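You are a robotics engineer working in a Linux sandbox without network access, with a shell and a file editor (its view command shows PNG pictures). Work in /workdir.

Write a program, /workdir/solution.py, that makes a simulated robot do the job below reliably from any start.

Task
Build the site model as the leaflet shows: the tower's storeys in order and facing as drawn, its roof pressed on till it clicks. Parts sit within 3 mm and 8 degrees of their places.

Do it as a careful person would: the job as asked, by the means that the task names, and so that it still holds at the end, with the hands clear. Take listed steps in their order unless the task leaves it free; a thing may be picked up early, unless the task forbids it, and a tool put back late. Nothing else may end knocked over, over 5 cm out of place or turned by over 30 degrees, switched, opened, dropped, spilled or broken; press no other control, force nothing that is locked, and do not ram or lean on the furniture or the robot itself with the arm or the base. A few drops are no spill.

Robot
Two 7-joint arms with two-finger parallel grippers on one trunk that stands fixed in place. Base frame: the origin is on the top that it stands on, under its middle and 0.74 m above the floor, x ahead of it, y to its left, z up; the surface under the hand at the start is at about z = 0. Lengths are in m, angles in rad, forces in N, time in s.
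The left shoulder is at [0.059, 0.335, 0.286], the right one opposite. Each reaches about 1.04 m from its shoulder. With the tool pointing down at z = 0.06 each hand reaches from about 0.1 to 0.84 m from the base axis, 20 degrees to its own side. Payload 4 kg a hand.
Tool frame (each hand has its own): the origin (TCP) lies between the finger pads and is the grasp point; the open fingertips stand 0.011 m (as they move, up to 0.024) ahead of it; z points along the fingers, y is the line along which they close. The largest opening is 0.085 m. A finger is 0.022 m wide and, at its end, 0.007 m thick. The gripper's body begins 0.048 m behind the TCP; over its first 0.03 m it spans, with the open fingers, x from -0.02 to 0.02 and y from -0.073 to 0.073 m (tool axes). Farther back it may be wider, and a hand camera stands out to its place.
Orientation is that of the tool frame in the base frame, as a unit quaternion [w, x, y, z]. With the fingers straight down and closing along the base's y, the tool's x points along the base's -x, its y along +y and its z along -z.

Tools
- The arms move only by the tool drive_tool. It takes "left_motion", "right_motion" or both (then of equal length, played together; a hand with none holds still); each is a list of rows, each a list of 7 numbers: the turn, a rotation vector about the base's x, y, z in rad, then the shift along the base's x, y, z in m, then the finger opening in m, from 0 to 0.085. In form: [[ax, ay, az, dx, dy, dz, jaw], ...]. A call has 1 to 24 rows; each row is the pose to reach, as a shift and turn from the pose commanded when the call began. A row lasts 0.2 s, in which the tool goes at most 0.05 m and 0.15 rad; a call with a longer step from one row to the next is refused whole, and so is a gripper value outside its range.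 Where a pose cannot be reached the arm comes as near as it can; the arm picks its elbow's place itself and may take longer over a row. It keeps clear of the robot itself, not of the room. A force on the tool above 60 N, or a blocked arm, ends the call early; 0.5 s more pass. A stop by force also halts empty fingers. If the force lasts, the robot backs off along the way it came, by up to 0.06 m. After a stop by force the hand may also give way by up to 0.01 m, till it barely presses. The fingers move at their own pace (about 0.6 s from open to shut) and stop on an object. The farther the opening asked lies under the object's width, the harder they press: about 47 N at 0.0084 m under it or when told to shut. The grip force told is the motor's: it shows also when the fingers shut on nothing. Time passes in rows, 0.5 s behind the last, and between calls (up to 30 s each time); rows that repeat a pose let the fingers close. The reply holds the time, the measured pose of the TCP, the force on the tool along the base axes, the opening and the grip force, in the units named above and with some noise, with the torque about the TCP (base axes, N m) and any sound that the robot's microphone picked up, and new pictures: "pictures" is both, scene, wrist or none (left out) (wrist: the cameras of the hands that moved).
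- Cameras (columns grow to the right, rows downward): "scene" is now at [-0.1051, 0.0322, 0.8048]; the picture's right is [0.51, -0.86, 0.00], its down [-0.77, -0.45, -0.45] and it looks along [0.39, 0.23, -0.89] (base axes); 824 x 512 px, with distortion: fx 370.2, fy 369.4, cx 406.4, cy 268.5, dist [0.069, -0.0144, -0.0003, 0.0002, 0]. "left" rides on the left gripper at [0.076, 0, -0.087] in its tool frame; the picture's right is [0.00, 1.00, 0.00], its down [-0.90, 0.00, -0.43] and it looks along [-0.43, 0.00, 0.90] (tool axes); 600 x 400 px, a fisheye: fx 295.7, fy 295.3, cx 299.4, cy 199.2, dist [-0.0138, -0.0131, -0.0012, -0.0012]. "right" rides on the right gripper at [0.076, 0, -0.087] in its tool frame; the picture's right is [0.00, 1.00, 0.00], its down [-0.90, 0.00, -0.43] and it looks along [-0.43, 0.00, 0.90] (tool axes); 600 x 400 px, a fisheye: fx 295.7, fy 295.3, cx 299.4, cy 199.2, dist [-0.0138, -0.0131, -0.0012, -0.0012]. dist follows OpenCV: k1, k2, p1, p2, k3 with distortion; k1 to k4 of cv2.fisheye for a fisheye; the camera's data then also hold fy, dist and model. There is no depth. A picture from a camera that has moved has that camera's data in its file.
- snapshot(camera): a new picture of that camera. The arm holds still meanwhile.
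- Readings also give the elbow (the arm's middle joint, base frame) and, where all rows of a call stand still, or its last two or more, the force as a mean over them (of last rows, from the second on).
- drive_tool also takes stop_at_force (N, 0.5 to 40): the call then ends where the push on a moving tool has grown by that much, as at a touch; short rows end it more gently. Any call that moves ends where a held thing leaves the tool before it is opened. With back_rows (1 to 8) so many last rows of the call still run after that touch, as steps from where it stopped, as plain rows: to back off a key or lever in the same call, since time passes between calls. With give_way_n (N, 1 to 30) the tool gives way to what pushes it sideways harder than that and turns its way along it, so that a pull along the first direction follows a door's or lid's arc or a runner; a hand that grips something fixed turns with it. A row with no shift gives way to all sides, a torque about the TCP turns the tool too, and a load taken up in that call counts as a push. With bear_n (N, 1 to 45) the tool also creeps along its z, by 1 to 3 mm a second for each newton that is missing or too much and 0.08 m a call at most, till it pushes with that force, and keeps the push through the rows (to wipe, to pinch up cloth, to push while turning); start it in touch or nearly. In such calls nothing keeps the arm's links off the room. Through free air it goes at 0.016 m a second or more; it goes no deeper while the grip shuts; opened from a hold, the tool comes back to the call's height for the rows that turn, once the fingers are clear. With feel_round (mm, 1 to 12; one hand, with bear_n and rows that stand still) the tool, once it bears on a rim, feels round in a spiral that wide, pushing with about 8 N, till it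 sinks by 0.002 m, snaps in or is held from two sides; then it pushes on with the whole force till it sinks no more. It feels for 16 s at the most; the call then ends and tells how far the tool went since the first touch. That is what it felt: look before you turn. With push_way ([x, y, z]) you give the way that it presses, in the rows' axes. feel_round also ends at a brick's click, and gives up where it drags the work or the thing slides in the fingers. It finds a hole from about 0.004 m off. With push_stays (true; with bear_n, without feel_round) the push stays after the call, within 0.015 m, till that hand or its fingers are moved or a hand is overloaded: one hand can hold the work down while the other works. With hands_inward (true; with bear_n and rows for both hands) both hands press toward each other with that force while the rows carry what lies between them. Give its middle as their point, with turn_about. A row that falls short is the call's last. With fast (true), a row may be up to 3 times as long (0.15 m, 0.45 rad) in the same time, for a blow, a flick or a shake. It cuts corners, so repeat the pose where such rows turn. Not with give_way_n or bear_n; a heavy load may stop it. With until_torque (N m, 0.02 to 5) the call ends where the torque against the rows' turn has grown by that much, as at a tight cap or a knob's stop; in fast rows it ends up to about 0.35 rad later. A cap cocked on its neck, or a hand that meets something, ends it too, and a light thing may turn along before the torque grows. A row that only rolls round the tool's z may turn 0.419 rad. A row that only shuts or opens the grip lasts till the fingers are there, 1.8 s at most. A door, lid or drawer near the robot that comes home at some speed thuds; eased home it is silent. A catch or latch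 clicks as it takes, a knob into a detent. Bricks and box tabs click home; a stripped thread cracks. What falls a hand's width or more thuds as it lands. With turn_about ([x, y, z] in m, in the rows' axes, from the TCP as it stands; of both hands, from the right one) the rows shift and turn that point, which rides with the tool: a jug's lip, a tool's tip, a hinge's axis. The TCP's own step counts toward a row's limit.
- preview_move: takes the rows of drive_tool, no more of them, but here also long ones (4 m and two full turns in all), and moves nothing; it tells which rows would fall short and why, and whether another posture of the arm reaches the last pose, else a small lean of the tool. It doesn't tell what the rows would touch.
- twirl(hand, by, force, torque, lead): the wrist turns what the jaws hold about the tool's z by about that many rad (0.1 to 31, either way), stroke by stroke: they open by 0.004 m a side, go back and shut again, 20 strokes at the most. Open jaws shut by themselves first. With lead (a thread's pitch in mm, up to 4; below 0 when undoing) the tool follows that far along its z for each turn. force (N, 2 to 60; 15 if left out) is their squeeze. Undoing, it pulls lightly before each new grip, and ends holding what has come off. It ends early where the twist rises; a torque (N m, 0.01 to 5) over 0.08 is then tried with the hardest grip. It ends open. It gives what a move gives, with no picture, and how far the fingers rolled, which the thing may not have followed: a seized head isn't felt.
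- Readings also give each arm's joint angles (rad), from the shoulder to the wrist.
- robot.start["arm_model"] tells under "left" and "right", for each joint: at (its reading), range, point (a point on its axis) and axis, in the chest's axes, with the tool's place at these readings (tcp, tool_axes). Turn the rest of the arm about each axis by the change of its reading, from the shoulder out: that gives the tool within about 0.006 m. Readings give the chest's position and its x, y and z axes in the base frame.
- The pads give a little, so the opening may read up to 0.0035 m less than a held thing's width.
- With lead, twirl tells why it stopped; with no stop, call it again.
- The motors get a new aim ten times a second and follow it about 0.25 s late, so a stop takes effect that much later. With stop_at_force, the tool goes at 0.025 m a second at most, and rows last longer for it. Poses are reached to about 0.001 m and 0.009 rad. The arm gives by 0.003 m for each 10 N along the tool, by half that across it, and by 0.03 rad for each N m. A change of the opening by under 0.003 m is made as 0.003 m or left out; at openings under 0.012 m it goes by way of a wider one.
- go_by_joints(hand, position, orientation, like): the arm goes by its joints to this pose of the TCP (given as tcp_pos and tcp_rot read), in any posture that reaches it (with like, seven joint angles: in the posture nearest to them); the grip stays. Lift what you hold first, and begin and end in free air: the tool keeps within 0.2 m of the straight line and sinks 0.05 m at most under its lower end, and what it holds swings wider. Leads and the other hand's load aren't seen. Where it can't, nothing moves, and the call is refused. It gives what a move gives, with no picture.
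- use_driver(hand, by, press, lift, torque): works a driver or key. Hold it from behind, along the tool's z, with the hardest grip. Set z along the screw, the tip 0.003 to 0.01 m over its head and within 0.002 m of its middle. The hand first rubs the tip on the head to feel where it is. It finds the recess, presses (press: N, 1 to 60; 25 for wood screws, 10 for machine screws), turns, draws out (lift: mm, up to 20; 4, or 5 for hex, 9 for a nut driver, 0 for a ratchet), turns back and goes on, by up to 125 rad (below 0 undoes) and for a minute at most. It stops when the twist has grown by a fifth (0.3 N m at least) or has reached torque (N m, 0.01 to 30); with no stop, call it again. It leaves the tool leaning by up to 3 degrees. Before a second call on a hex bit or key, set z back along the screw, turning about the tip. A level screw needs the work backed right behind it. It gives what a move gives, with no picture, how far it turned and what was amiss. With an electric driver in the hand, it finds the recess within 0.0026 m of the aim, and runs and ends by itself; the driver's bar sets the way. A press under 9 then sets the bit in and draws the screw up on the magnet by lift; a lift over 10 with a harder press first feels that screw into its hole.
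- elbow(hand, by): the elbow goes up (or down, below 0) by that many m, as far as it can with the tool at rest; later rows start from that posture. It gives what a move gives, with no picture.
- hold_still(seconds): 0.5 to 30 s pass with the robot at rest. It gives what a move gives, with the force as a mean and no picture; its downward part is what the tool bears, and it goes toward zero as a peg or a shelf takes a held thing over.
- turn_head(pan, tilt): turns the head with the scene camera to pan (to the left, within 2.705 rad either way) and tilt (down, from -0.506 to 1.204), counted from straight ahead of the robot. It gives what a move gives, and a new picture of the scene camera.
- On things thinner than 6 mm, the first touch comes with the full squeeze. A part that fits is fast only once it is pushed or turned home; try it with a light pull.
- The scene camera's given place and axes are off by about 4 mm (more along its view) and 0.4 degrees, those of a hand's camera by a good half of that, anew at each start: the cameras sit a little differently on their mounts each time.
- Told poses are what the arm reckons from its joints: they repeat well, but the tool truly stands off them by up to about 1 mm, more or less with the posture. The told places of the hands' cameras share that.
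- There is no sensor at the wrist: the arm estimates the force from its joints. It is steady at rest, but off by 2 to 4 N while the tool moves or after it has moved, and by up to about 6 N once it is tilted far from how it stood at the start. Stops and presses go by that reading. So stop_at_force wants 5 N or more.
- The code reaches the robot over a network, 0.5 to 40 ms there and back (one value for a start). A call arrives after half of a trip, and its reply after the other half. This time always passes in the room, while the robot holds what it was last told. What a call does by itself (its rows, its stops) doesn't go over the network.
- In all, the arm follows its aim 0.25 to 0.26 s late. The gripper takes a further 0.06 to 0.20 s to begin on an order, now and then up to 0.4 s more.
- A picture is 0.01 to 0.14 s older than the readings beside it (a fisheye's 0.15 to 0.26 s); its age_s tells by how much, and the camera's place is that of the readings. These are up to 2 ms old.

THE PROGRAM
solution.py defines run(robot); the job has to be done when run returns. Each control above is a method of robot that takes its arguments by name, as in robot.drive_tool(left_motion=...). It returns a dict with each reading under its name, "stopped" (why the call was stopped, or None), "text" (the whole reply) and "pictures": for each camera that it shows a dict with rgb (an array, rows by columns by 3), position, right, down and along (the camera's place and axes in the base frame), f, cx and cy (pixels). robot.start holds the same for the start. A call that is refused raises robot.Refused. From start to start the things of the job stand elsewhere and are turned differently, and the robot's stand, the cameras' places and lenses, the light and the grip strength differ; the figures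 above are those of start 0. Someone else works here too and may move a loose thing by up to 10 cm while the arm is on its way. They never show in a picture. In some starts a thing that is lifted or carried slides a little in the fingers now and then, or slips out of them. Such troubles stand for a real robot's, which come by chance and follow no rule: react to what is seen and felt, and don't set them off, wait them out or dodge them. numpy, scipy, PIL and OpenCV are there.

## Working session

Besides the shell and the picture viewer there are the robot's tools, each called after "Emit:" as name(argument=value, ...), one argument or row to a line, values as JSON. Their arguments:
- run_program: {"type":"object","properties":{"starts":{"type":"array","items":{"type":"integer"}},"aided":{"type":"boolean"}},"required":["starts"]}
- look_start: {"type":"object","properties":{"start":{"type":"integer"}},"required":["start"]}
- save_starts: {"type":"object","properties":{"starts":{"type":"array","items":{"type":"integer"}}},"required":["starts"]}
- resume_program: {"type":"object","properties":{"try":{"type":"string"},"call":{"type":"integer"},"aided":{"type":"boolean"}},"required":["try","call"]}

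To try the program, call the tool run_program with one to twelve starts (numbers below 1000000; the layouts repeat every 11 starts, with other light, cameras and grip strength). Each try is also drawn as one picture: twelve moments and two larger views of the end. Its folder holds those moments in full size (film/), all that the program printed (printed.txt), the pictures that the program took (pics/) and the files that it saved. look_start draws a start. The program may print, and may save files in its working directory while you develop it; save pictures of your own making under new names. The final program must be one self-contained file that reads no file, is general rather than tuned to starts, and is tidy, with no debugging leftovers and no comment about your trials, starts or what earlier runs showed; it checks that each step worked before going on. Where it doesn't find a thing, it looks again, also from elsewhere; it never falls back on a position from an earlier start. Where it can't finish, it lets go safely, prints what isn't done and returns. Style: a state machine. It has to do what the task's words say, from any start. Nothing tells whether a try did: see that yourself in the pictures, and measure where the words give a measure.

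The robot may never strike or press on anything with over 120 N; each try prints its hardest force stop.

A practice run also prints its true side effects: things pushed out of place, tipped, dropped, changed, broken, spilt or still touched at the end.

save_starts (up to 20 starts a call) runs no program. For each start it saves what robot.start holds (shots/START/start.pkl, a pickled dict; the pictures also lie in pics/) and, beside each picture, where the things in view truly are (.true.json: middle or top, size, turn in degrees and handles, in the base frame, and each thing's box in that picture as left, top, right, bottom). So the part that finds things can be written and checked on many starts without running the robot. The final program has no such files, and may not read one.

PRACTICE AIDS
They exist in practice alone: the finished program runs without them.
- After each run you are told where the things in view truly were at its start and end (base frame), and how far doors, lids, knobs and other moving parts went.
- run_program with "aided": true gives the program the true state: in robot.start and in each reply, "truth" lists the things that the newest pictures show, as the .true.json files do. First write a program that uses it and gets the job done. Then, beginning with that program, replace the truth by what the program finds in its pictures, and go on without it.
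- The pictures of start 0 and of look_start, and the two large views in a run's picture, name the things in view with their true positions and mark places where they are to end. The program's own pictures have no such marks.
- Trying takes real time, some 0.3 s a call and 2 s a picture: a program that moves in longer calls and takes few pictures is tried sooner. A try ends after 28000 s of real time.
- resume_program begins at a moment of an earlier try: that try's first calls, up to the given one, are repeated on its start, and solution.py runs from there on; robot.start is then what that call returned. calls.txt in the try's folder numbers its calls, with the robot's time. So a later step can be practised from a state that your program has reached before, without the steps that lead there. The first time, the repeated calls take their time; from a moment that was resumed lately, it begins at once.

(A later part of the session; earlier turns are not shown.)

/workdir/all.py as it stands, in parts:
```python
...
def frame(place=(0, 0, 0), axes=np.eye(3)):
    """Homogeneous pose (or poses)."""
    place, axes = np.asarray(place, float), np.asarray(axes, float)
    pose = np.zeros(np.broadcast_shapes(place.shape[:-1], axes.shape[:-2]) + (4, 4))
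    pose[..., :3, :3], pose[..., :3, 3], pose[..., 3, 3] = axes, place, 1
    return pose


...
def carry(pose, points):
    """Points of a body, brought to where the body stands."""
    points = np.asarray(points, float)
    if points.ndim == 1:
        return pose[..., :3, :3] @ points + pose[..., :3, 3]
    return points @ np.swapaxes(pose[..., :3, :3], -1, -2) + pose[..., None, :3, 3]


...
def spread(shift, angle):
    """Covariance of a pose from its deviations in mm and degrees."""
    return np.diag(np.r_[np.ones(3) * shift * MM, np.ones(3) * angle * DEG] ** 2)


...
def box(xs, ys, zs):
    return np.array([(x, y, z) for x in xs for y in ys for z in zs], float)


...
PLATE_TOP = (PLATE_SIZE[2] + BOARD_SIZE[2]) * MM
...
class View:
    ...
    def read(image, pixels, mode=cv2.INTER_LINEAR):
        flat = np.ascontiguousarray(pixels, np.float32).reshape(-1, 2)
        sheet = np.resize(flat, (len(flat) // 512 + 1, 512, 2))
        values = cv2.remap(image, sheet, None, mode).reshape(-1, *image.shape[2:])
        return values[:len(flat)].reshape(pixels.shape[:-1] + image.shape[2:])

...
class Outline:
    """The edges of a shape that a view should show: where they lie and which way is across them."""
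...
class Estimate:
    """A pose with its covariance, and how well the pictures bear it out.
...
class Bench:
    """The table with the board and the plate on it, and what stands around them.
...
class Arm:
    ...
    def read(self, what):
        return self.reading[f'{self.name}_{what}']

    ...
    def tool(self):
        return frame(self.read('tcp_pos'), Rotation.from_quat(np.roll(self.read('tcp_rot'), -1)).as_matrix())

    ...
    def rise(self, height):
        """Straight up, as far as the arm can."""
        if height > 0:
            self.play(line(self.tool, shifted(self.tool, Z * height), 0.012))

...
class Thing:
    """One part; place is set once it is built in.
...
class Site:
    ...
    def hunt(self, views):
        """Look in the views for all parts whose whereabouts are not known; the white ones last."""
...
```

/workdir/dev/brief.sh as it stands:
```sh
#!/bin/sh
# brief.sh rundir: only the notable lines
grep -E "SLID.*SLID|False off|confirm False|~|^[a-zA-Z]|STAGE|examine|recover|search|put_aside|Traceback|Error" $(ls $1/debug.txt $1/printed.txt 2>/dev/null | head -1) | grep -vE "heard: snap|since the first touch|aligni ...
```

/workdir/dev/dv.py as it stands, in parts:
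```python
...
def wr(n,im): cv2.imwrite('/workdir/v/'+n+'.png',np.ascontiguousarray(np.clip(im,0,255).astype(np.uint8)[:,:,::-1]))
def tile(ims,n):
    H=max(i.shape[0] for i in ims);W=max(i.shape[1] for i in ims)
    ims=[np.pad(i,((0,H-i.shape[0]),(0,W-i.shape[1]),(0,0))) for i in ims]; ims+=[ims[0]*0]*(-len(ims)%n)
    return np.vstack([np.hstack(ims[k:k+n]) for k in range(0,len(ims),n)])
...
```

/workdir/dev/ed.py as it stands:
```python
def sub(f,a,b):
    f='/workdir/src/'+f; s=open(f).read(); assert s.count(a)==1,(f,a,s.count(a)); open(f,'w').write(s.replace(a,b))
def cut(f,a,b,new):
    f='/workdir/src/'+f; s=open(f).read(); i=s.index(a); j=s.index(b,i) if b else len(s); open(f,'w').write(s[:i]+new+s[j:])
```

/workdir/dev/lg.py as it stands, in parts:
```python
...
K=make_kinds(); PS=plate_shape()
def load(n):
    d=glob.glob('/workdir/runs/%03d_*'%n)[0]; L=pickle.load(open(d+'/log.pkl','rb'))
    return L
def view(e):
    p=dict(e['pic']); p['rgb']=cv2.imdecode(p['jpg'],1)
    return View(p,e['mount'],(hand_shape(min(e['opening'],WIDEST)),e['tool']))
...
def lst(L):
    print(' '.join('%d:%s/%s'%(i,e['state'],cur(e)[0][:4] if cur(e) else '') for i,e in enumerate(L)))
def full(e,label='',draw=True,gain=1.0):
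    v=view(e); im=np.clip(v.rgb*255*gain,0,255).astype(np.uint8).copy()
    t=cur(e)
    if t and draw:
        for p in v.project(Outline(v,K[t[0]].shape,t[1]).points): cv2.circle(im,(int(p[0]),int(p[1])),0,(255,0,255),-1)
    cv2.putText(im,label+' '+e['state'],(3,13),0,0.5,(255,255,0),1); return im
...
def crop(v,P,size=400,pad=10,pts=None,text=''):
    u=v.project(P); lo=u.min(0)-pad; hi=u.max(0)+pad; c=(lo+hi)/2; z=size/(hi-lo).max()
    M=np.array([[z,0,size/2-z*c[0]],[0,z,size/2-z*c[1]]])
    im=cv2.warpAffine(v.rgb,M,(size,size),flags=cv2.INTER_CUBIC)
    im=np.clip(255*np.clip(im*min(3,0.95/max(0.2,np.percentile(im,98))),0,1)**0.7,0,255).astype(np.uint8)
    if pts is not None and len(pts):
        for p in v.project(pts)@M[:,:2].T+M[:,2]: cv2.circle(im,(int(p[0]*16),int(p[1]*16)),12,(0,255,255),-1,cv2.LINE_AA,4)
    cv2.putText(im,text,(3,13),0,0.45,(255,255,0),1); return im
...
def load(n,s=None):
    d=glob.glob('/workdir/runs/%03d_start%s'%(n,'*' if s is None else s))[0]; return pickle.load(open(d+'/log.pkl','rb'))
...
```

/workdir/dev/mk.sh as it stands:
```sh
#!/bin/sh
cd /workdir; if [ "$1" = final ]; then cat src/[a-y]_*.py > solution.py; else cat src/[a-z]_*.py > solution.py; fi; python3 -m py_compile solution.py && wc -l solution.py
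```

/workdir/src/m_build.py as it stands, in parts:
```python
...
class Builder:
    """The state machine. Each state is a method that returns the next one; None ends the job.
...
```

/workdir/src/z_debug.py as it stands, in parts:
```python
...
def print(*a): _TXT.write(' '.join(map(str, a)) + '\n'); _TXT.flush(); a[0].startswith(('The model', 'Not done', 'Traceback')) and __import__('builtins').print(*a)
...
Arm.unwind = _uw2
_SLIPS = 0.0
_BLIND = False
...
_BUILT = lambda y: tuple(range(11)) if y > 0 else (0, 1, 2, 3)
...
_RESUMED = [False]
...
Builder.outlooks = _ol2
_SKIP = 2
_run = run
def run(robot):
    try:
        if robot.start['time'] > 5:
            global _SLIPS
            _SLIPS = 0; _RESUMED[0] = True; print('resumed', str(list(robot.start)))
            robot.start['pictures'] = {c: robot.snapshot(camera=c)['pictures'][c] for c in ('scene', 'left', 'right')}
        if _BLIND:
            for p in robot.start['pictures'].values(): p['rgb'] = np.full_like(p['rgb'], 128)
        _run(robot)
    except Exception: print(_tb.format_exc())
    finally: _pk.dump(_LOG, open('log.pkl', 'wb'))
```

Emit:
resume_program(
  try="049_start414",
  call=310,
)

```text
start 414: the program ran to its end; ended at 599 s after 73 calls; force stops 0; side effects: none; picture: runs/052_start414/film.png
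truly, at the start (base frame, m): orange storey block middle [0.441, 0.32, 0.019], turned 178.0 degrees; white storey block middle [0.19, 0.561, 0.018], turned -122.0 degrees; teal storey block middle [0.216, 0.454, 0.019], turned 2.0 degrees; white storey block middle [0.299, 0.481, 0.019], turned -90.0 degrees; blue storey block middle [0.436, 0.569, 0.019], turned 111.0 degrees; market hall middle [0.455, 0.15, 0.025], turned -116.0 degrees; planetarium dome middle [0.426, 0.054, 0.029], turned -146.0 degrees; foot bridge middle [0.423, 0.239, 0.017], turned -111.0 degrees; model tree middle [0.124, 0.269, 0.024], turned -84.0 degrees; model tree middle [0.122, 0.155, 0.024], turned -6.0 degrees; model tree middle [0.038, 0.204, 0.024], turned -57.0 degrees; tower roof middle [0.363, 0.625, 0.025], turned 25.0 degrees; control board leaflet middle [0.622, 0.525, 0.133], turned -90.0 degrees; site model leaflet middle [0.617, 0.083, 0.133], turned -89.0 degrees; site plate middle [0.286, 0.3, 0.077], turned -90.0 degrees; model kit board middle [0.323, 0.3, 0.009], turned -90.0 degrees
truly, at the end (base frame, m): orange storey block middle [0.308, 0.357, 0.04], turned -90.0 degrees; white storey block middle [0.308, 0.346, 0.106], turned -90.0 degrees; teal storey block middle [0.308, 0.368, 0.084], turned 90.0 degrees; white storey block middle [0.308, 0.346, 0.062], turned -90.0 degrees; blue storey block middle [0.308, 0.368, 0.128], turned 90.0 degrees; market hall middle [0.332, 0.234, 0.048], turned -90.0 degrees; planetarium dome middle [0.243, 0.216, 0.05], turned 90.0 degrees; foot bridge middle [0.241, 0.296, 0.048], turned -90.0 degrees; model tree middle [0.23, 0.358, 0.053], turned -128.0 degrees; model tree middle [0.229, 0.4, 0.053], turned 113.0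 degrees; model tree middle [0.281, 0.261, 0.053], turned -23.0 degrees; tower roof middle [0.345, 0.411, 0.046], turned -62.0 degrees; site plate middle [0.286, 0.3, 0.077], turned -90.0 degrees; model kit board middle [0.323, 0.3, 0.009], turned -90.0 degrees
Not done: hall, dome, bridge, tree, tree, tree, orange storey, white storey, teal storey, white storey, blue storey, roof
```

```bash
cd /workdir; cut -c1-200 runs/052_start414/debug.txt | head -30; cat > /tmp/a.py <<'E'
exec(open('/workdir/dev/lg.py').read())
L=load(52,414); lst(L)
ims=[cv2.resize(full(e,str(i)),(450,300)) for i,e in enumerate(L[:9])]
wr('a',tile(ims,3))
print(load(49,414)[81]['plate'])
E
python3 /tmp/a.py
```

```text
resumed ['stopped', 'text', 'time', 'left_tcp_pos', 'left_tcp_rot', 'left_contact_force', 'left_mean force', 'left_torque', 'left_opening', 'left_grip_force', 'left_joint angles', 'left_elbow', 'right
outlook 0 [0.0, 0.0, 0.0]
    elbow [-1.4  0.2 -0.6] -> [-1.4  0.2 -0.6] tool [ 0.  -0.2 -0.3 -0.2 -0.  -0. ] F [0.0, -0.3, 1.3] 
outlook 1 [0.0, 0.0]
outlook 2 [0.0]
outlook 3 [0.0]
    elbow [-0.   0.2 -0.7] -> [-0.   0.2 -0.7] tool [-0.1  0.3  0.   0.   0.   0. ] F [-1.9, 2.0, 1.5] 
outlook 4 [0.0]
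outlook 5 [0.0]
outlook 6 [0.0]
outlook 7 [0.0]
find_bench: the plate is not in sight
[554.4] recover (cpu 0.0) lacking ['hall', 'dome', 'bridge', 'tree', 'orange storey', 'white storey', 'teal storey', 'blue storey', 'roof']
outlook 0 [0.0, 0.0, 0.0]
outlook 1 [0.0, 0.0]
outlook 2 [0.0]
outlook 3 [0.0]
    elbow [ 0.   0.2 -0.6] -> [ 0.   0.2 -0.6] tool [-0.1  0.3  0.1  0.   0.   0. ] F [0.1, -0.1, 1.0] 
outlook 4 [0.0]
outlook 5 [0.0]
outlook 6 [0.0]
outlook 7 [0.0]
find_bench: the plate is not in sight
[569.3] recover (cpu 0.0) lacking ['hall', 'dome', 'bridge', 'tree', 'orange storey', 'white storey', 'teal storey', 'blue storey', 'roof']
outlook 0 [0.0, 0.0, 0.0]
outlook 1 [0.0, 0.0]
outlook 2 [0.0]
outlook 3 [0.0]
    elbow [-0.   0.2 -0.7] -> [-0.   0.2 -0.7] tool [ 0.  -0.2  0.   0.   0.   0. ] F [1.4, 0.6, 0.9] 
outlook 4 [0.0]
0:find_bench/ 1:find_bench/ 2:find_bench/ 3:find_bench/ 4:find_bench/ 5:find_bench/ 6:find_bench/ 7:find_bench/ 8:find_bench/ 9:find_bench/ 10:find_bench/ 11:find_bench/ 12:find_bench/ 13:find_bench/ 14:find_bench/ 15:find_bench/ 16:find_bench/ 17:find_bench/ 18:find_bench/ 19:find_bench/ 20:find_bench/ 21:find_bench/ 22:find_bench/ 23:find_bench/ 24:find_bench/ 25:find_bench/ 26:find_bench/ 27:find_bench/ 28:find_bench/ 29:find_bench/ 30:find_bench/ 31:find_bench/
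[[ 1.    0.    0.    0.28]
 [-0.    1.    0.    0.3 ]
 [ 0.    0.    1.    0.03]
 [ 0.    0.    0.    1.  ]]
```

View /workdir/v/a.png

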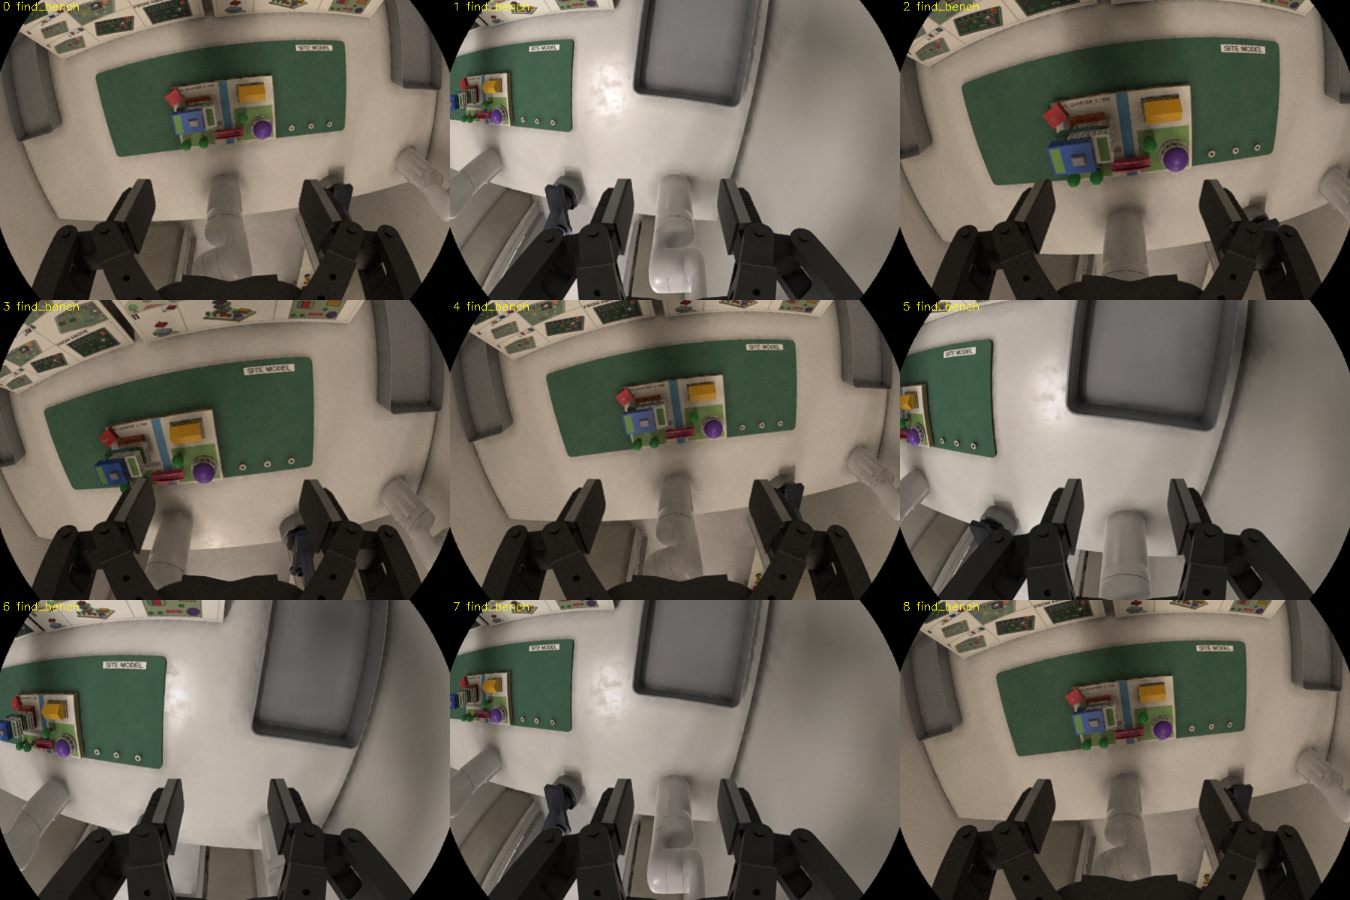

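```bash
cd /workdir && cat > /tmp/e.py <<'E'
exec(open('dev/ed.py').read())
sub('z_debug.py','''_SKIP = 2
''','''_SKIP = 2
_fb = Builder.find_bench
def _fb2(self):
    if not _RESUMED[0]: return _fb(self)
    for arm in self.crew.arms: arm.rise(0.3 - arm.tool[2, 3])
    self.site.bench = Bench(Estimate(frame(np.array([0.286, 0.3, PLATE_TOP])), spread(2, 1)))
    self.site.hunt([]) if False else None
    for place in [[p for st in self.site.steps for p in st][k] for k in _BUILT(0.3)]:
        t = Thing(self.site.kinds[place.kind], Estimate(self.site.bench.plate.pose @ place.pose, spread(1, 1))); t.place = place; self.site.things.append(t)
    return self.survey
_fb2.__name__ = 'find_bench'; Builder.find_bench = _fb2
''')
E
python3 /tmp/e.py; sh dev/mk.sh
```

```text
2473 solution.py
```

Emit:
resume_program(
  try="049_start414",
  call=310,
)

```text
start 414: the program ran to its end; ended at 618 s after 57 calls; force stops 0; side effects: none; picture: runs/053_start414/film.png
truly, at the start (base frame, m): orange storey block middle [0.441, 0.32, 0.019], turned 178.0 degrees; white storey block middle [0.19, 0.561, 0.018], turned -122.0 degrees; teal storey block middle [0.216, 0.454, 0.019], turned 2.0 degrees; white storey block middle [0.299, 0.481, 0.019], turned -90.0 degrees; blue storey block middle [0.436, 0.569, 0.019], turned 111.0 degrees; market hall middle [0.455, 0.15, 0.025], turned -116.0 degrees; planetarium dome middle [0.426, 0.054, 0.029], turned -146.0 degrees; foot bridge middle [0.423, 0.239, 0.017], turned -111.0 degrees; model tree middle [0.124, 0.269, 0.024], turned -84.0 degrees; model tree middle [0.122, 0.155, 0.024], turned -6.0 degrees; model tree middle [0.038, 0.204, 0.024], turned -57.0 degrees; tower roof middle [0.363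, 0.625, 0.025], turned 25.0 degrees; control board leaflet middle [0.622, 0.525, 0.133], turned -90.0 degrees; site model leaflet middle [0.617, 0.083, 0.133], turned -89.0 degrees; site plate middle [0.286, 0.3, 0.077], turned -90.0 degrees; model kit board middle [0.323, 0.3, 0.009], turned -90.0 degrees
truly, at the end (base frame, m): orange storey block middle [0.309, 0.357, 0.04], turned -90.0 degrees; white storey block middle [0.308, 0.346, 0.106], turned -90.0 degrees; teal storey block middle [0.308, 0.368, 0.084], turned 90.0 degrees; white storey block middle [0.308, 0.346, 0.062], turned -90.0 degrees; blue storey block middle [0.308, 0.368, 0.128], turned 90.0 degrees; market hall middle [0.332, 0.234, 0.048], turned -90.0 degrees; planetarium dome middle [0.243, 0.216, 0.05], turned 90.0 degrees; foot bridge middle [0.241, 0.296, 0.048], turned -90.0 degrees; model tree middle [0.23, 0.358, 0.053], turned -128.0 degrees; model tree middle [0.23, 0.401, 0.053], turned 113.0 degrees; model tree middle [0.281, 0.261, 0.053], turned -23.0 degrees; tower roof middle [0.308, 0.357, 0.157], turned -90.0 degrees
The model is built.
```

```bash
cd /workdir && python3 - <<'E'
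s=open('src/z_debug.py').read()
a=s.index('_fb = Builder.find_bench'); b=s.index("Builder.find_bench = _fb2\n")+len("Builder.find_bench = _fb2\n")
s=s[:a]+s[b:]
s=s.replace('_SLIPS = 0.0','_SLIPS = 0.14')
open('src/z_debug.py','w').write(s)
E
sh dev/mk.sh; grep -n "^_SLIPS\|^_SKIP\|^_ERR\|^_BLIND" src/z_debug.py
```

```text
2463 solution.py
92:_SLIPS = 0.14
93:_BLIND = False
109:_ERR = 0.0
138:_SKIP = 2
```

Emit:
run_program(
  starts=[422,423,424,425,426,427,428,429,430,431,432],
  aided=true,
)

```text
start 422: the program ran to its end; ended at 535 s after 329 calls; force stops 0; side effects: none; picture: runs/054_start422/film.png
truly, at the start (base frame, m): orange storey block middle [0.422, -0.05, 0.019], turned -33.0 degrees; white storey block middle [0.04, -0.117, 0.011], turned -36.0 degrees; teal storey block middle [0.251, -0.006, 0.019], turned 107.0 degrees; white storey block middle [0.44, -0.128, 0.019], turned 2.0 degrees; blue storey block middle [0.463, 0.041, 0.017], turned 126.0 degrees; market hall middle [0.46, -0.269, 0.025], turned 139.0 degrees; planetarium dome middle [0.369, -0.495, 0.029], turned -19.0 degrees; foot bridge middle [0.452, -0.406, 0.016], turned 1.0 degrees; model tree middle [0.118, -0.444, 0.024], turned -146.0 degrees; model tree middle [0.153, -0.24, 0.024], turned -130.0 degrees; model tree middle [0.251, -0.471, 0.032], turned 13.0 degrees; tower roof middle [0.412, 0.14, 0.022], turned 178.0 degrees; site model leaflet middle [0.622, -0.425, 0.133], turned -90.0 degrees; control board leaflet middle [0.622, 0.025, 0.133], turned -90.0 degrees; site plate middle [0.286, -0.2, 0.077], turned -90.0 degrees; model kit board middle [0.323, -0.2, 0.009], turned -90.0 degrees
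truly, at the end (base frame, m): orange storey block middle [0.308, -0.143, 0.04], turned -90.0 degrees; white storey block middle [0.308, -0.154, 0.106], turned -90.0 degrees; teal storey block middle [0.308, -0.132, 0.084], turned 90.0 degrees; white storey block middle [0.308, -0.154, 0.062], turned -90.0 degrees; blue storey block middle [0.308, -0.132, 0.128], turned 90.0 degrees; market hall middle [0.332, -0.266, 0.048], turned -90.0 degrees; planetarium dome middle [0.243, -0.285, 0.05], turned -90.0 degrees; foot bridge middle [0.241, -0.204, 0.048], turned 90.0 degrees; model tree middle [0.229, -0.1, 0.053], turned 8.0 degrees; model tree middle [0.229, -0.142, 0.053], turned -95.0 degrees; model tree middle [0.281, -0.24, 0.053], turned 0.0 degrees; tower roof middle [0.308, -0.143, 0.157], turned 90.0 degrees
The model is built.

start 423: the program ran to its end; ended at 638 s after 364 calls; force stops 0; side effects: none; picture: runs/054_start423/film.png
truly, at the start (base frame, m): orange storey block middle [0.457, 0.38, 0.018], turned 124.0 degrees; white storey block middle [0.125, 0.468, 0.011], turned -71.0 degrees; teal storey block middle [0.264, 0.583, 0.019], turned -154.0 degrees; white storey block middle [0.342, 0.473, 0.019], turned -136.0 degrees; blue storey block middle [0.434, 0.538, 0.019], turned 44.0 degrees; market hall middle [0.417, 0.181, 0.027], turned -100.0 degrees; planetarium dome middle [0.254, -0.046, 0.026], turned -96.0 degrees; foot bridge middle [0.431, 0.085, 0.017], turned 126.0 degrees; model tree middle [0.233, 0.035, 0.032], turned 153.0 degrees; model tree middle [0.125, 0.259, 0.024], turned 124.0 degrees; model tree middle [0.166, 0.201, 0.024], turned -96.0 degrees; tower roof middle [0.38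, 0.637, 0.024], turned 115.0 degrees; site model leaflet middle [0.585, 0.081, 0.133], turned -90.0 degrees; control board leaflet middle [0.622, 0.525, 0.133], turned -90.0 degrees; model kit board middle [0.323, 0.3, 0.009], turned -90.0 degrees; site plate middle [0.286, 0.3, 0.077], turned -90.0 degrees
truly, at the end (base frame, m): orange storey block middle [0.308, 0.357, 0.04], turned -90.0 degrees; white storey block middle [0.308, 0.346, 0.106], turned -90.0 degrees; teal storey block middle [0.308, 0.368, 0.084], turned 90.0 degrees; white storey block middle [0.308, 0.346, 0.062], turned -90.0 degrees; blue storey block middle [0.308, 0.368, 0.128], turned 90.0 degrees; market hall middle [0.332, 0.234, 0.048], turned -90.0 degrees; planetarium dome middle [0.242, 0.214, 0.05], turned 180.0 degrees; foot bridge middle [0.241, 0.296, 0.048], turned 90.0 degrees; model tree middle [0.229, 0.4, 0.053], turned 39.0 degrees; model tree middle [0.23, 0.358, 0.053], turned 11.0 degrees; model tree middle [0.281, 0.26, 0.053], turned -161.0 degrees; tower roof middle [0.308, 0.357, 0.157], turned -90.0 degrees
The model is built.

start 424: the program ran to its end; ended at 563 s after 339 calls; force stops 0; side effects: none; picture: runs/054_start424/film.png
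truly, at the start (base frame, m): orange storey block middle [0.411, 0.321, 0.019], turned 178.0 degrees; white storey block middle [0.095, 0.485, 0.011], turned 22.0 degrees; teal storey block middle [0.11, 0.414, 0.011], turned 4.0 degrees; white storey block middle [0.41, 0.469, 0.019], turned -163.0 degrees; blue storey block middle [0.317, 0.642, 0.017], turned 68.0 degrees; market hall middle [0.434, 0.25, 0.027], turned 172.0 degrees; planetarium dome middle [0.457, -0.009, 0.027], turned -17.0 degrees; foot bridge middle [0.43, 0.153, 0.017], turned 56.0 degrees; model tree middle [0.163, 0.359, 0.024], turned 122.0 degrees; model tree middle [0.142, 0.254, 0.024], turned -74.0 degrees; model tree middle [0.188, 0.065, 0.024], turned 13.0 degrees; tower roof middle [0.42, 0.562, 0.025], turned -152.0 degrees; control board leaflet middle [0.622, 0.525, 0.133], turned -90.0 degrees; site model leaflet middle [0.622, 0.075, 0.133], turned -90.0 degrees; drop off tray middle [0.508, 0.92, 0.03], turned -90.0 degrees; site plate middle [0.286, 0.3, 0.077], turned -90.0 degrees
truly, at the end (base frame, m): orange storey block middle [0.308, 0.357, 0.04], turned -90.0 degrees; white storey block middle [0.308, 0.346, 0.106], turned -90.0 degrees; teal storey block middle [0.308, 0.368, 0.084], turned 90.0 degrees; white storey block middle [0.308, 0.346, 0.062], turned -90.0 degrees; blue storey block middle [0.308, 0.368, 0.128], turned 91.0 degrees; market hall middle [0.332, 0.234, 0.048], turned 90.0 degrees; planetarium dome middle [0.243, 0.215, 0.05], turned 90.0 degrees; foot bridge middle [0.241, 0.296, 0.048], turned 90.0 degrees; model tree middle [0.23, 0.357, 0.053], turned 77.0 degrees; model tree middle [0.282, 0.26, 0.053], turned -38.0 degrees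; model tree middle [0.23, 0.401, 0.053], turned 153.0 degrees; tower roof middle [0.308, 0.357, 0.157], turned 90.0 degrees
The model is built.

start 425: the program ran to its end; ended at 503 s after 297 calls; force stops 0; side effects: none; picture: runs/054_start425/film.png
truly, at the start (base frame, m): orange storey block middle [0.441, 0.32, 0.019], turned 178.0 degrees; white storey block middle [0.19, 0.561, 0.018], turned -122.0 degrees; teal storey block middle [0.216, 0.454, 0.019], turned 2.0 degrees; white storey block middle [0.299, 0.481, 0.019], turned -90.0 degrees; blue storey block middle [0.436, 0.569, 0.019], turned 111.0 degrees; market hall middle [0.455, 0.15, 0.025], turned -116.0 degrees; planetarium dome middle [0.426, 0.054, 0.029], turned -146.0 degrees; foot bridge middle [0.423, 0.239, 0.017], turned -111.0 degrees; model tree middle [0.124, 0.269, 0.024], turned -84.0 degrees; model tree middle [0.122, 0.155, 0.024], turned -6.0 degrees; model tree middle [0.038, 0.204, 0.024], turned -57.0 degrees; tower roof middle [0.363, 0.625, 0.025], turned 25.0 degrees; control board leaflet middle [0.622, 0.525, 0.133], turned -90.0 degrees; site model leaflet middle [0.617, 0.083, 0.133], turned -89.0 degrees; site plate middle [0.286, 0.3, 0.077], turned -90.0 degrees; model kit board middle [0.323, 0.3, 0.009], turned -90.0 degrees
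truly, at the end (base frame, m): orange storey block middle [0.308, 0.357, 0.04], turned -90.0 degrees; white storey block middle [0.308, 0.346, 0.106], turned -90.0 degrees; teal storey block middle [0.308, 0.368, 0.084], turned 90.0 degrees; white storey block middle [0.308, 0.346, 0.062], turned -90.0 degrees; blue storey block middle [0.308, 0.368, 0.128], turned 91.0 degrees; market hall middle [0.332, 0.234, 0.048], turned -90.0 degrees; planetarium dome middle [0.242, 0.215, 0.05], turned 90.0 degrees; foot bridge middle [0.241, 0.296, 0.048], turned -90.0 degrees; model tree middle [0.23, 0.358, 0.053], turned -123.0 degrees; model tree middle [0.231, 0.4, 0.053], turned 118.0 degrees; model tree middle [0.282, 0.26, 0.053], turned -23.0 degrees; tower roof middle [0.308, 0.357, 0.157], turned -90.0 degrees
The model is built.

start 426: the program ran to its end; ended at 694 s after 410 calls; force stops 0; side effects: none; picture: runs/054_start426/film.png
truly, at the start (base frame, m): orange storey block middle [0.43, -0.103, 0.019], turned -92.0 degrees; white storey block middle [0.044, -0.187, 0.011], turned 14.0 degrees; teal storey block middle [0.238, -0.057, 0.019], turned -88.0 degrees; white storey block middle [0.466, -0.175, 0.016], turned -13.0 degrees; blue storey block middle [0.323, -0.049, 0.019], turned 71.0 degrees; market hall middle [0.478, -0.372, 0.019], turned 88.0 degrees; planetarium dome middle [0.354, -0.622, 0.029], turned -109.0 degrees; foot bridge middle [0.414, -0.46, 0.017], turned -156.0 degrees; model tree middle [0.14, -0.312, 0.024], turned -12.0 degrees; model tree middle [0.201, -0.493, 0.032], turned 177.0 degrees; model tree middle [0.277, -0.575, 0.032], turned 73.0 degrees; tower roof middle [0.406,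 0.01, 0.025], turned 107.0 degrees; site model leaflet middle [0.618, -0.557, 0.133], turned -89.0 degrees; control board leaflet middle [0.622, -0.075, 0.133], turned -90.0 degrees; site plate middle [0.286, -0.3, 0.077], turned -90.0 degrees; model kit board middle [0.323, -0.3, 0.009], turned -90.0 degrees
truly, at the end (base frame, m): orange storey block middle [0.309, -0.244, 0.04], turned 90.0 degrees; white storey block middle [0.308, -0.254, 0.106], turned -90.0 degrees; white storey block middle [0.309, -0.255, 0.062], turned -90.0 degrees; blue storey block middle [0.308, -0.233, 0.128], turned 90.0 degrees; market hall middle [0.332, -0.367, 0.048], turned -90.0 degrees; planetarium dome middle [0.243, -0.385, 0.05], turned -180.0 degrees; foot bridge middle [0.241, -0.304, 0.048], turned 91.0 degrees; model tree middle [0.281, -0.34, 0.053], turned 113.0 degrees; model tree middle [0.231, -0.201, 0.053], turned 15.0 degrees; model tree middle [0.23, -0.243, 0.053], turned 57.0 degrees; tower roof middle [0.308, -0.243, 0.157], turned 90.0 degrees
The model is built.

start 427: the program ran to its end; ended at 626 s after 367 calls; force stops 0; side effects: none; picture: runs/054_start427/film.png
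truly, at the start (base frame, m): orange storey block middle [0.388, -0.082, 0.019], turned -73.0 degrees; white storey block middle [0.118, -0.213, 0.011], turned -83.0 degrees; teal storey block middle [0.227, -0.119, 0.019], turned -90.0 degrees; white storey block middle [0.466, -0.207, 0.016], turned -69.0 degrees; blue storey block middle [0.302, -0.039, 0.019], turned 173.0 degrees; market hall middle [0.359, -0.512, 0.027], turned 155.0 degrees; planetarium dome middle [0.285, -0.601, 0.029], turned -47.0 degrees; foot bridge middle [0.447, -0.405, 0.017], turned 98.0 degrees; model tree middle [0.117, -0.394, 0.024], turned -21.0 degrees; model tree middle [0.15, -0.323, 0.024], turned 111.0 degrees; model tree middle [0.269, -0.52, 0.032], turned 107.0 degrees; tower roof middle [0.401, 0.006, 0.025], turned 100.0 degrees; control board leaflet middle [0.622, -0.075, 0.133], turned -90.0 degrees; site model leaflet middle [0.615, -0.547, 0.133], turned -89.0 degrees; model kit board middle [0.323, -0.3, 0.009], turned -90.0 degrees; collect tray middle [0.508, -0.92, 0.03], turned -90.0 degrees
truly, at the end (base frame, m): orange storey block middle [0.388, -0.082, 0.019], turned -73.0 degrees; white storey block middle [0.309, 0.071, 0.011], turned 150.0 degrees; teal storey block middle [0.218, 0.07, 0.011], turned -120.0 degrees; white storey block middle [0.466, -0.207, 0.016], turned -69.0 degrees; blue storey block middle [0.302, -0.039, 0.019], turned 173.0 degrees; market hall middle [0.332, -0.366, 0.048], turned 90.0 degrees; planetarium dome middle [0.242, -0.385, 0.05], turned -122.0 degrees; foot bridge middle [0.241, -0.304, 0.048], turned 90.0 degrees; model tree middle [0.23, -0.242, 0.053], turned 132.0 degrees; model tree middle [0.281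, -0.34, 0.053], turned -105.0 degrees; model tree middle [0.298, -0.36, 0.041], turned 168.0 degrees; tower roof middle [0.401, 0.006, 0.025], turned 100.0 degrees
Not done: tree, orange storey, white storey, teal storey, white storey, blue storey, roof

start 428: the program ran to its end; ended at 559 s after 338 calls; force stops 0; side effects: none; picture: runs/054_start428/film.png
truly, at the start (base frame, m): orange storey block middle [0.371, -0.177, 0.019], turned -149.0 degrees; white storey block middle [0.089, -0.189, 0.011], turned 123.0 degrees; teal storey block middle [0.036, -0.115, 0.011], turned -179.0 degrees; white storey block middle [0.384, -0.28, 0.019], turned -65.0 degrees; blue storey block middle [0.222, -0.036, 0.019], turned 27.0 degrees; market hall middle [0.262, -0.548, 0.027], turned 124.0 degrees; planetarium dome middle [0.235, -0.693, 0.026], turned 17.0 degrees; foot bridge middle [0.406, -0.544, 0.015], turned -9.0 degrees; model tree middle [0.107, -0.262, 0.024], turned 100.0 degrees; model tree middle [0.196, -0.552, 0.032], turned -135.0 degrees; model tree middle [0.212, -0.624, 0.032], turned 170.0 degrees; tower roof middle [0.317, -0.028, 0.025], turned -123.0 degrees; site model leaflet middle [0.556, -0.581, 0.133], turned -90.0 degrees; control board leaflet middle [0.572, -0.125, 0.133], turned -90.0 degrees; model kit board middle [0.273, -0.35, 0.009], turned -90.0 degrees; site plate middle [0.236, -0.35, 0.077], turned -90.0 degrees
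truly, at the end (base frame, m): orange storey block middle [0.258, -0.293, 0.04], turned -90.0 degrees; white storey block middle [0.258, -0.304, 0.106], turned -90.0 degrees; teal storey block middle [0.258, -0.283, 0.084], turned 90.0 degrees; white storey block middle [0.258, -0.305, 0.062], turned -91.0 degrees; blue storey block middle [0.258, -0.282, 0.128], turned 90.0 degrees; market hall middle [0.282, -0.416, 0.048], turned 90.0 degrees; planetarium dome middle [0.194, -0.435, 0.05], turned -90.0 degrees; foot bridge middle [0.191, -0.355, 0.048], turned 90.0 degrees; model tree middle [0.231, -0.391, 0.053], turned 89.0 degrees; model tree middle [0.18, -0.292, 0.053], turned 44.0 degrees; model tree middle [0.18, -0.251, 0.053], turned -162.0 degrees; tower roof middle [0.258, -0.293, 0.157], turned -90.0 degrees; drop off tray middle [0.458, 0.27, 0.03], turned -90.0 degrees
The model is built.

start 429: the program ran to its end; ended at 567 s after 286 calls; force stops 0; side effects: sm tree2 on the floor; picture: runs/054_start429/film.png
truly, at the start (base frame, m): orange storey block middle [0.454, 0.495, 0.018], turned -25.0 degrees; white storey block middle [0.038, 0.484, 0.011], turned 36.0 degrees; teal storey block middle [0.14, 0.466, 0.011], turned -33.0 degrees; white storey block middle [0.292, 0.484, 0.019], turned 8.0 degrees; blue storey block middle [0.358, 0.645, 0.017], turned -61.0 degrees; market hall middle [0.419, 0.177, 0.027], turned 14.0 degrees; planetarium dome middle [0.181, -0.014, 0.026], turned -174.0 degrees; foot bridge middle [0.414, 0.329, 0.017], turned -85.0 degrees; model tree middle [0.218, 0.095, 0.032], turned -82.0 degrees; model tree middle [0.111, 0.169, 0.024], turned 159.0 degrees; model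 tree middle [0.158, 0.088, 0.024], turned 121.0 degrees; tower roof middle [0.229, 0.621, 0.025], turned 172.0 degrees; control board leaflet middle [0.622, 0.525, 0.133], turned -90.0 degrees; site model leaflet middle [0.602, 0.044, 0.133], turned -88.0 degrees; drop off tray middle [0.508, 0.92, 0.03], turned -90.0 degrees; site plate middle [0.286, 0.3, 0.077], turned -90.0 degrees
truly, at the end (base frame, m): orange storey block middle [0.455, 0.495, 0.018], turned -25.0 degrees; white storey block middle [0.038, 0.484, 0.011], turned 36.0 degrees; teal storey block middle [0.14, 0.466, 0.011], turned -33.0 degrees; white storey block middle [0.292, 0.484, 0.019], turned 8.0 degrees; blue storey block middle [0.358, 0.645, 0.017], turned -61.0 degrees; market hall middle [0.332, 0.234, 0.048], turned -90.0 degrees; planetarium dome middle [0.243, 0.214, 0.05], turned 151.0 degrees; foot bridge middle [0.241, 0.296, 0.048], turned -91.0 degrees; model tree middle [0.23, 0.4, 0.053], turned 118.0 degrees; model tree middle [0.281, 0.26, 0.053], turned 75.0 degrees; tower roof middle [0.229, 0.621, 0.025], turned 172.0 degrees
Not done: tree, orange storey, white storey, teal storey, white storey, blue storey, roof

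start 430: the program ran to its end; ended at 483 s after 291 calls; force stops 0; side effects: none; picture: runs/054_start430/film.png
truly, at the start (base frame, m): orange storey block middle [0.446, 0.342, 0.019], turned 109.0 degrees; white storey block middle [0.191, 0.508, 0.018], turned -79.0 degrees; teal storey block middle [0.07, 0.437, 0.011], turned -29.0 degrees; white storey block middle [0.369, 0.511, 0.019], turned 45.0 degrees; blue storey block middle [0.273, 0.623, 0.019], turned 136.0 degrees; market hall middle [0.471, 0.235, 0.023], turned -12.0 degrees; planetarium dome middle [0.42, -0.044, 0.026], turned -154.0 degrees; foot bridge middle [0.457, 0.11, 0.015], turned -37.0 degrees; model tree middle [0.236, 0.034, 0.032], turned -139.0 degrees; model tree middle [0.115, 0.259, 0.024], turned 105.0 degrees; model tree middle [0.153, 0.178, 0.024], turned 4.0 degrees; tower roof middle [0.436, 0.639, 0.023], turned 133.0 degrees; control board leaflet middle [0.622, 0.525, 0.133], turned -90.0 degrees; site model leaflet middle [0.622, 0.075, 0.133], turned -90.0 degrees; site plate middle [0.286, 0.3, 0.077], turned -90.0 degrees; model kit board middle [0.323, 0.3, 0.009], turned -90.0 degrees
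truly, at the end (base frame, m): orange storey block middle [0.308, 0.357, 0.04], turned 90.0 degrees; white storey block middle [0.308, 0.346, 0.062], turned -90.0 degrees; teal storey block middle [0.308, 0.368, 0.084], turned 90.0 degrees; white storey block middle [0.308, 0.346, 0.106], turned -91.0 degrees; blue storey block middle [0.308, 0.368, 0.128], turned 90.0 degrees; market hall middle [0.332, 0.234, 0.048], turned 90.0 degrees; planetarium dome middle [0.243, 0.216, 0.05], turned 90.0 degrees; foot bridge middle [0.241, 0.296, 0.048], turned 90.0 degrees; model tree middle [0.23, 0.4, 0.053], turned 91.0 degrees; model tree middle [0.23, 0.358, 0.053], turned 66.0 degrees; model tree middle [0.282, 0.26, 0.053], turned 33.0 degrees; tower roof middle [0.308, 0.357, 0.157], turned 90.0 degrees
The model is built.

start 431: the program ran to its end; ended at 748 s after 436 calls; force stops 0; side effects: none; picture: runs/054_start431/film.png
truly, at the start (base frame, m): orange storey block middle [0.329, -0.168, 0.019], turned -90.0 degrees; white storey block middle [0.23, -0.145, 0.019], turned -47.0 degrees; teal storey block middle [0.01, -0.168, 0.011], turned 127.0 degrees; white storey block middle [0.406, -0.159, 0.017], turned 71.0 degrees; blue storey block middle [0.374, -0.035, 0.019], turned -90.0 degrees; market hall middle [0.376, -0.316, 0.027], turned 3.0 degrees; planetarium dome middle [0.356, -0.636, 0.029], turned -162.0 degrees; foot bridge middle [0.387, -0.392, 0.017], turned 28.0 degrees; model tree middle [0.062, -0.494, 0.024], turned 102.0 degrees; model tree middle [0.17, -0.589, 0.032], turned 141.0 degrees; model tree middle [-0.02, -0.429, 0.024], turned 134.0 degrees; tower roof middle [0.183, -0.002, 0.021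], turned -94.0 degrees; control board leaflet middle [0.572, -0.125, 0.133], turned -90.0 degrees; site model leaflet middle [0.559, -0.599, 0.133], turned -86.0 degrees; site plate middle [0.236, -0.35, 0.077], turned -90.0 degrees; model kit board middle [0.273, -0.35, 0.009], turned -90.0 degrees
truly, at the end (base frame, m): orange storey block middle [0.258, -0.293, 0.04], turned -90.0 degrees; white storey block middle [0.258, -0.304, 0.106], turned -90.0 degrees; teal storey block middle [0.258, -0.282, 0.084], turned 90.0 degrees; white storey block middle [0.258, -0.305, 0.062], turned -90.0 degrees; blue storey block middle [0.258, -0.283, 0.128], turned 90.0 degrees; market hall middle [0.282, -0.416, 0.048], turned 90.0 degrees; planetarium dome middle [0.193, -0.435, 0.05], turned 120.0 degrees; foot bridge middle [0.191, -0.354, 0.048], turned -90.0 degrees; model tree middle [0.18, -0.293, 0.053], turned -119.0 degrees; model tree middle [0.181, -0.25, 0.053], turned -15.0 degrees; model tree middle [0.231, -0.39, 0.053], turned -121.0 degrees; tower roof middle [0.258, -0.293, 0.157], turned -90.0 degrees; drop off tray middle [0.458, 0.27, 0.03], turned -90.0 degrees
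The model is built.

start 432: the program ran to its end; ended at 598 s after 345 calls; force stops 0; side effects: none; picture: runs/054_start432/film.png
truly, at the start (base frame, m): orange storey block middle [0.466, -0.235, 0.016], turned 94.0 degrees; white storey block middle [0.247, -0.12, 0.019], turned 61.0 degrees; teal storey block middle [0.073, -0.155, 0.011], turned 89.0 degrees; white storey block middle [0.477, -0.317, 0.011], turned 78.0 degrees; blue storey block middle [0.202, 0.038, 0.017], turned 79.0 degrees; market hall middle [0.459, -0.421, 0.025], turned -139.0 degrees; planetarium dome middle [0.182, -0.639, 0.025], turned -158.0 degrees; foot bridge middle [0.349, -0.497, 0.017], turned -74.0 degrees; model tree middle [0.074, -0.407, 0.024], turned 118.0 degrees; model tree middle [0.118, -0.218, 0.024], turned 131.0 degrees; model tree middle [0.248, -0.474, 0.032], turned 157.0 degrees; tower roof middle [0.421, -0.018, 0.025], turned -120.0 degrees; control board leaflet middle [0.622, -0.075, 0.133], turned -90.0 degrees; site model leaflet middle [0.624, -0.519, 0.133], turned -90.0 degrees; site plate middle [0.286, -0.3, 0.077], turned -90.0 degrees; model kit board middle [0.323, -0.3, 0.009], turned -90.0 degrees
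truly, at the end (base frame, m): orange storey block middle [0.308, -0.244, 0.04], turned -90.0 degrees; white storey block middle [0.308, -0.255, 0.062], turned -90.0 degrees; teal storey block middle [0.308, -0.233, 0.084], turned 90.0 degrees; white storey block middle [0.308, -0.255, 0.106], turned -90.0 degrees; blue storey block middle [0.308, -0.233, 0.128], turned 90.0 degrees; market hall middle [0.332, -0.367, 0.048], turned 90.0 degrees; planetarium dome middle [0.243, -0.385, 0.05], turned 149.0 degrees; foot bridge middle [0.241, -0.305, 0.048], turned 90.0 degrees; model tree middle [0.23, -0.201, 0.053], turned -120.0 degrees; model tree middle [0.282, -0.341, 0.053], turned 166.0 degrees; model tree middle [0.23, -0.242, 0.053], turned -152.0 degrees; tower roof middle [0.308, -0.244, 0.157], turned 90.0 degrees
The model is built.
```

```bash
cd /workdir; for s in 422 423 424 425 426 427 428 429 430 431 432; do d=runs/054_start$s; echo "$s forced $(grep -c 'FORCED' $d/debug.txt) natural $(grep -c 'slipped out\|no longer between' $d/debug.txt) notatplace $(grep -c 'not at its place' $d/debug.txt) inplaceFalse $(grep -c 'in place.*False' $d/debug.txt) tb $(grep -c Traceback $d/debug.txt) | $(grep outlook $d/debug.txt | tr '\n' ' ' | cut -c1-200)"; done; echo; sh dev/brief.sh runs/054_start427 200 | head -60; echo; sh dev/brief.sh runs/054_start429 200 | head -20
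```

```text
422 forced 2 natural 1 notatplace 0 inplaceFalse 0 tb 0 | outlook 0 [np.float64(0.9402645522767362), np.float64(0.9652918100427407), np.float64(0.9681234561273794)] outlook 1 [np.float64(0.9596396143960052), np.float64(0.9247703099454234)] outlook 2 [0.0] ou
423 forced 2 natural 0 notatplace 0 inplaceFalse 0 tb 0 | outlook 0 [np.float64(0.9633641966992698), np.float64(0.9587264982884157), np.float64(0.9737483518960065)] outlook 1 [np.float64(0.928885548447728), np.float64(0.9257442728319308)] outlook 2 [np.float
424 forced 1 natural 0 notatplace 0 inplaceFalse 0 tb 0 | outlook 0 [np.float64(0.9494806161930508), 0.0, np.float64(0.9471681538650826)] outlook 1 [np.float64(0.9000988051728683), np.float64(0.9353293599863922)] outlook 2 [np.float64(0.9254879191851788)] 
425 forced 0 natural 0 notatplace 0 inplaceFalse 0 tb 0 | outlook 0 [0.0, np.float64(0.9435885322775082), np.float64(0.9381487517121212)] outlook 1 [np.float64(0.9172131726988366), np.float64(0.9235628620902114)] outlook 2 [np.float64(0.9188299699458948)] 
426 forced 1 natural 0 notatplace 0 inplaceFalse 0 tb 0 | outlook 0 [0.0, np.float64(0.9562581580232512), np.float64(0.9597450435829139)] outlook 1 [0.0, np.float64(0.9267389271641332)] outlook 2 [0.0] outlook 3 [0.0] outlook 4 [0.0] outlook 5 [np.float64(0.
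427 forced 1 natural 0 notatplace 1 inplaceFalse 3 tb 0 | outlook 0 [0.0, 0.0, np.float64(0.9699250800879352)] outlook 1 [0.0, np.float64(0.938326618565815)] outlook 2 [0.0] outlook 3 [0.0] outlook 4 [0.0] outlook 5 [np.float64(0.9438796018906096)] 
428 forced 1 natural 0 notatplace 0 inplaceFalse 0 tb 0 | outlook 0 [np.float64(0.940566775095961), 0.0, np.float64(0.9727056362989532)] outlook 1 [0.0, np.float64(0.9497060971004442)] outlook 2 [0.0] outlook 3 [0.0] outlook 4 [0.0] outlook 5 [np.float64(0.9
429 forced 1 natural 0 notatplace 0 inplaceFalse 0 tb 0 | outlook 0 [0.0, np.float64(0.9667691899595232), np.float64(0.9428661483387242)] outlook 1 [np.float64(0.9313295314379532), np.float64(0.9120902622014592)] outlook 2 [np.float64(0.9364066080982034)] 
430 forced 0 natural 0 notatplace 0 inplaceFalse 0 tb 0 | outlook 0 [0.0, np.float64(0.9464669691703868), np.float64(0.9357973367064238)] outlook 1 [np.float64(0.9240464972871912), np.float64(0.9307332895245475)] outlook 2 [np.float64(0.9388485583022905)] 
431 forced 2 natural 0 notatplace 0 inplaceFalse 0 tb 0 | outlook 0 [np.float64(0.9618179902640125), 0.0, np.float64(0.952404987401326)] outlook 1 [0.0, np.float64(0.9524275490936989)] outlook 2 [0.0] outlook 3 [np.float64(0.919850787254037)] 
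432 forced 0 natural 0 notatplace 0 inplaceFalse 0 tb 0 | outlook 0 [np.float64(0.5653977893684763), 0.0, np.float64(0.9402359843603835)] outlook 1 [0.0, np.float64(0.9153072651021392)] outlook 2 [0.0] outlook 3 [0.0] outlook 4 [0.0] outlook 5 [np.float64(0.

outlook 0 [0.0, 0.0, np.float64(0.9699250800879352)]
outlook 1 [0.0, np.float64(0.938326618565815)]
outlook 2 [0.0]
outlook 3 [0.0]
outlook 4 [0.0]
outlook 5 [np.float64(0.9438796018906096)]
FORCED SLIP of green at [ 262. -360.  125.]
carry_over: forced
[236.6] recover (cpu 0.3) lacking ['tree']
    #41 in place green: False off [-0.1   0.12 -0.07 -6.9  -5.69  0.01] m0.87 s13
    #42 in place green: False off [ 0.05  0.1  -0.25 -6.55 -8.35  0.46] m0.79 s16
    #43 in place green: False off [-0.09 -0.02  0.16 -7.28 -7.86 -0.63] m0.94 s20
the green part is not at its place
[341.8] search (cpu 4.4) lacking []
[383.5] examine (cpu 1.1) green [ 304. -357.   44.] up -0.50 m0.45
[400.3] choose (cpu 7.3) >>> teal right cost 34.2 w42 tilt 15 STAGE [ 0.22  0.07 -0.  ] at [ 227. -118.   20.] up 1.00
[429.9] choose (cpu 6.8) >>> white left cost 35.3 w58 tilt 7 STAGE [ 0.31  0.07 -0.  ] at [ 118. -213.   11.] up 1.00
nudge: there is no way to take the tree
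[470.2] recover (cpu 0.4) lacking []
[483.1] examine (cpu 2.7) 
search: the tree is not to be found
[526.8] recover (cpu 0.2) lacking ['tree']
search: the tree is not to be found
[574.8] recover (cpu 0.2) lacking ['tree']
search: the tree is not to be found
[616.7] recover (cpu 0.2) lacking ['tree']
Not done: tree, orange storey, white storey, teal storey, white storey, blue storey, roof

outlook 0 [0.0, np.float64(0.9667691899595232), np.float64(0.9428661483387242)]
outlook 1 [np.float64(0.9313295314379532), np.float64(0.9120902622014592)]
outlook 2 [np.float64(0.9364066080982034)]
FORCED SLIP of green at [280. 261. 101.]
carry_over: forced
[206.4] recover (cpu 0.7) lacking []
[224.4] examine (cpu 11.1) green [159.  87.  25.] up 1.00 m0.92 green [238. 252.  50.] up 0.67 m0.69
nudge: there is no way to take the tree
[240.5] recover (cpu 0.3) lacking []
[270.9] examine (cpu 0.8) green [159.  87.  25.] up 1.00 m0.92 green [239. 252.  50.] up 0.65 m0.77
nudge: there is no way to take the tree
[281.8] recover (cpu 0.2) lacking []
[301.6] examine (cpu 0.8) green [159.  87.  25.] up 1.00 m0.92 green [239. 252.  51.] up 0.65 m0.76
      ~ heard: thud, thud, thud, thud
[337.2] recover (cpu 0.8) lacking ['tree']
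search: the tree is not to be found
[408.0] recover (cpu 1.1) lacking ['tree']
search: the tree is not to be found
[462.5] recover (cpu 0.1) lacking ['tree']
search: the tree is not to be found
```

```bash
cd /workdir && grep -A8 "^\[301.6\] examine" runs/054_start429/debug.txt | cut -c1-200; cat > /tmp/a.py <<'E'
exec(open('/workdir/dev/lg.py').read())
ims=[]
for s,t0,t1 in ((429,270,335),(427,383,500)):
    L=load(54,s); idx=[i for i,e in enumerate(L) if t0<=e['time']<=t1 and e['state'] in('examine','recover')][:3]
    for i in idx:
        e=L[i]; v=view(e); P=carry(e['plate'],box((-.08,.07),(-.11,.02),(0,.03)))
        t=[t for t in L[idx[-1]]['things'] if t[0]=='tree' and not t[2] and abs(t[1][1,3]-e['plate'][1,3])<.12]
        ims.append(crop(v,P,420,pts=Outline(v,K['tree'].shape,t[0][1]).points if t else None,text='%d #%d %s t=%.0f'%(s,i,e['state'],e['time'])))
wr('a',tile(ims,3))
E
python3 /tmp/a.py
```

```text
[301.6] examine (cpu 0.8) green [159.  87.  25.] up 1.00 m0.92 green [239. 252.  51.] up 0.65 m0.76
[313.1] choose (cpu 11.7) 
    nudge right to [280. 244.  77.]: False F [-2.2, 2.0, 1.2]
    nudge right to [222. 244.  77.]: False F [0.1, 0.2, -0.3]
[313.1] nudge (cpu 4.4) 
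      ~ heard: thud, thud, thud, thud
    elbow [ 0.8  0.7 -0.5] -> [ 0.9  0.7 -0.3] tool [-0.5 -0.2 -0.3  0.   0.   0. ] F [-0.1, 0.0, -1.9] 
[337.2] recover (cpu 0.8) lacking ['tree']
[342.1] choose (cpu 4.2) >>> green right cost 0.9 w24 tilt 22 direct at [159.  87.  25.] up 1.00
```

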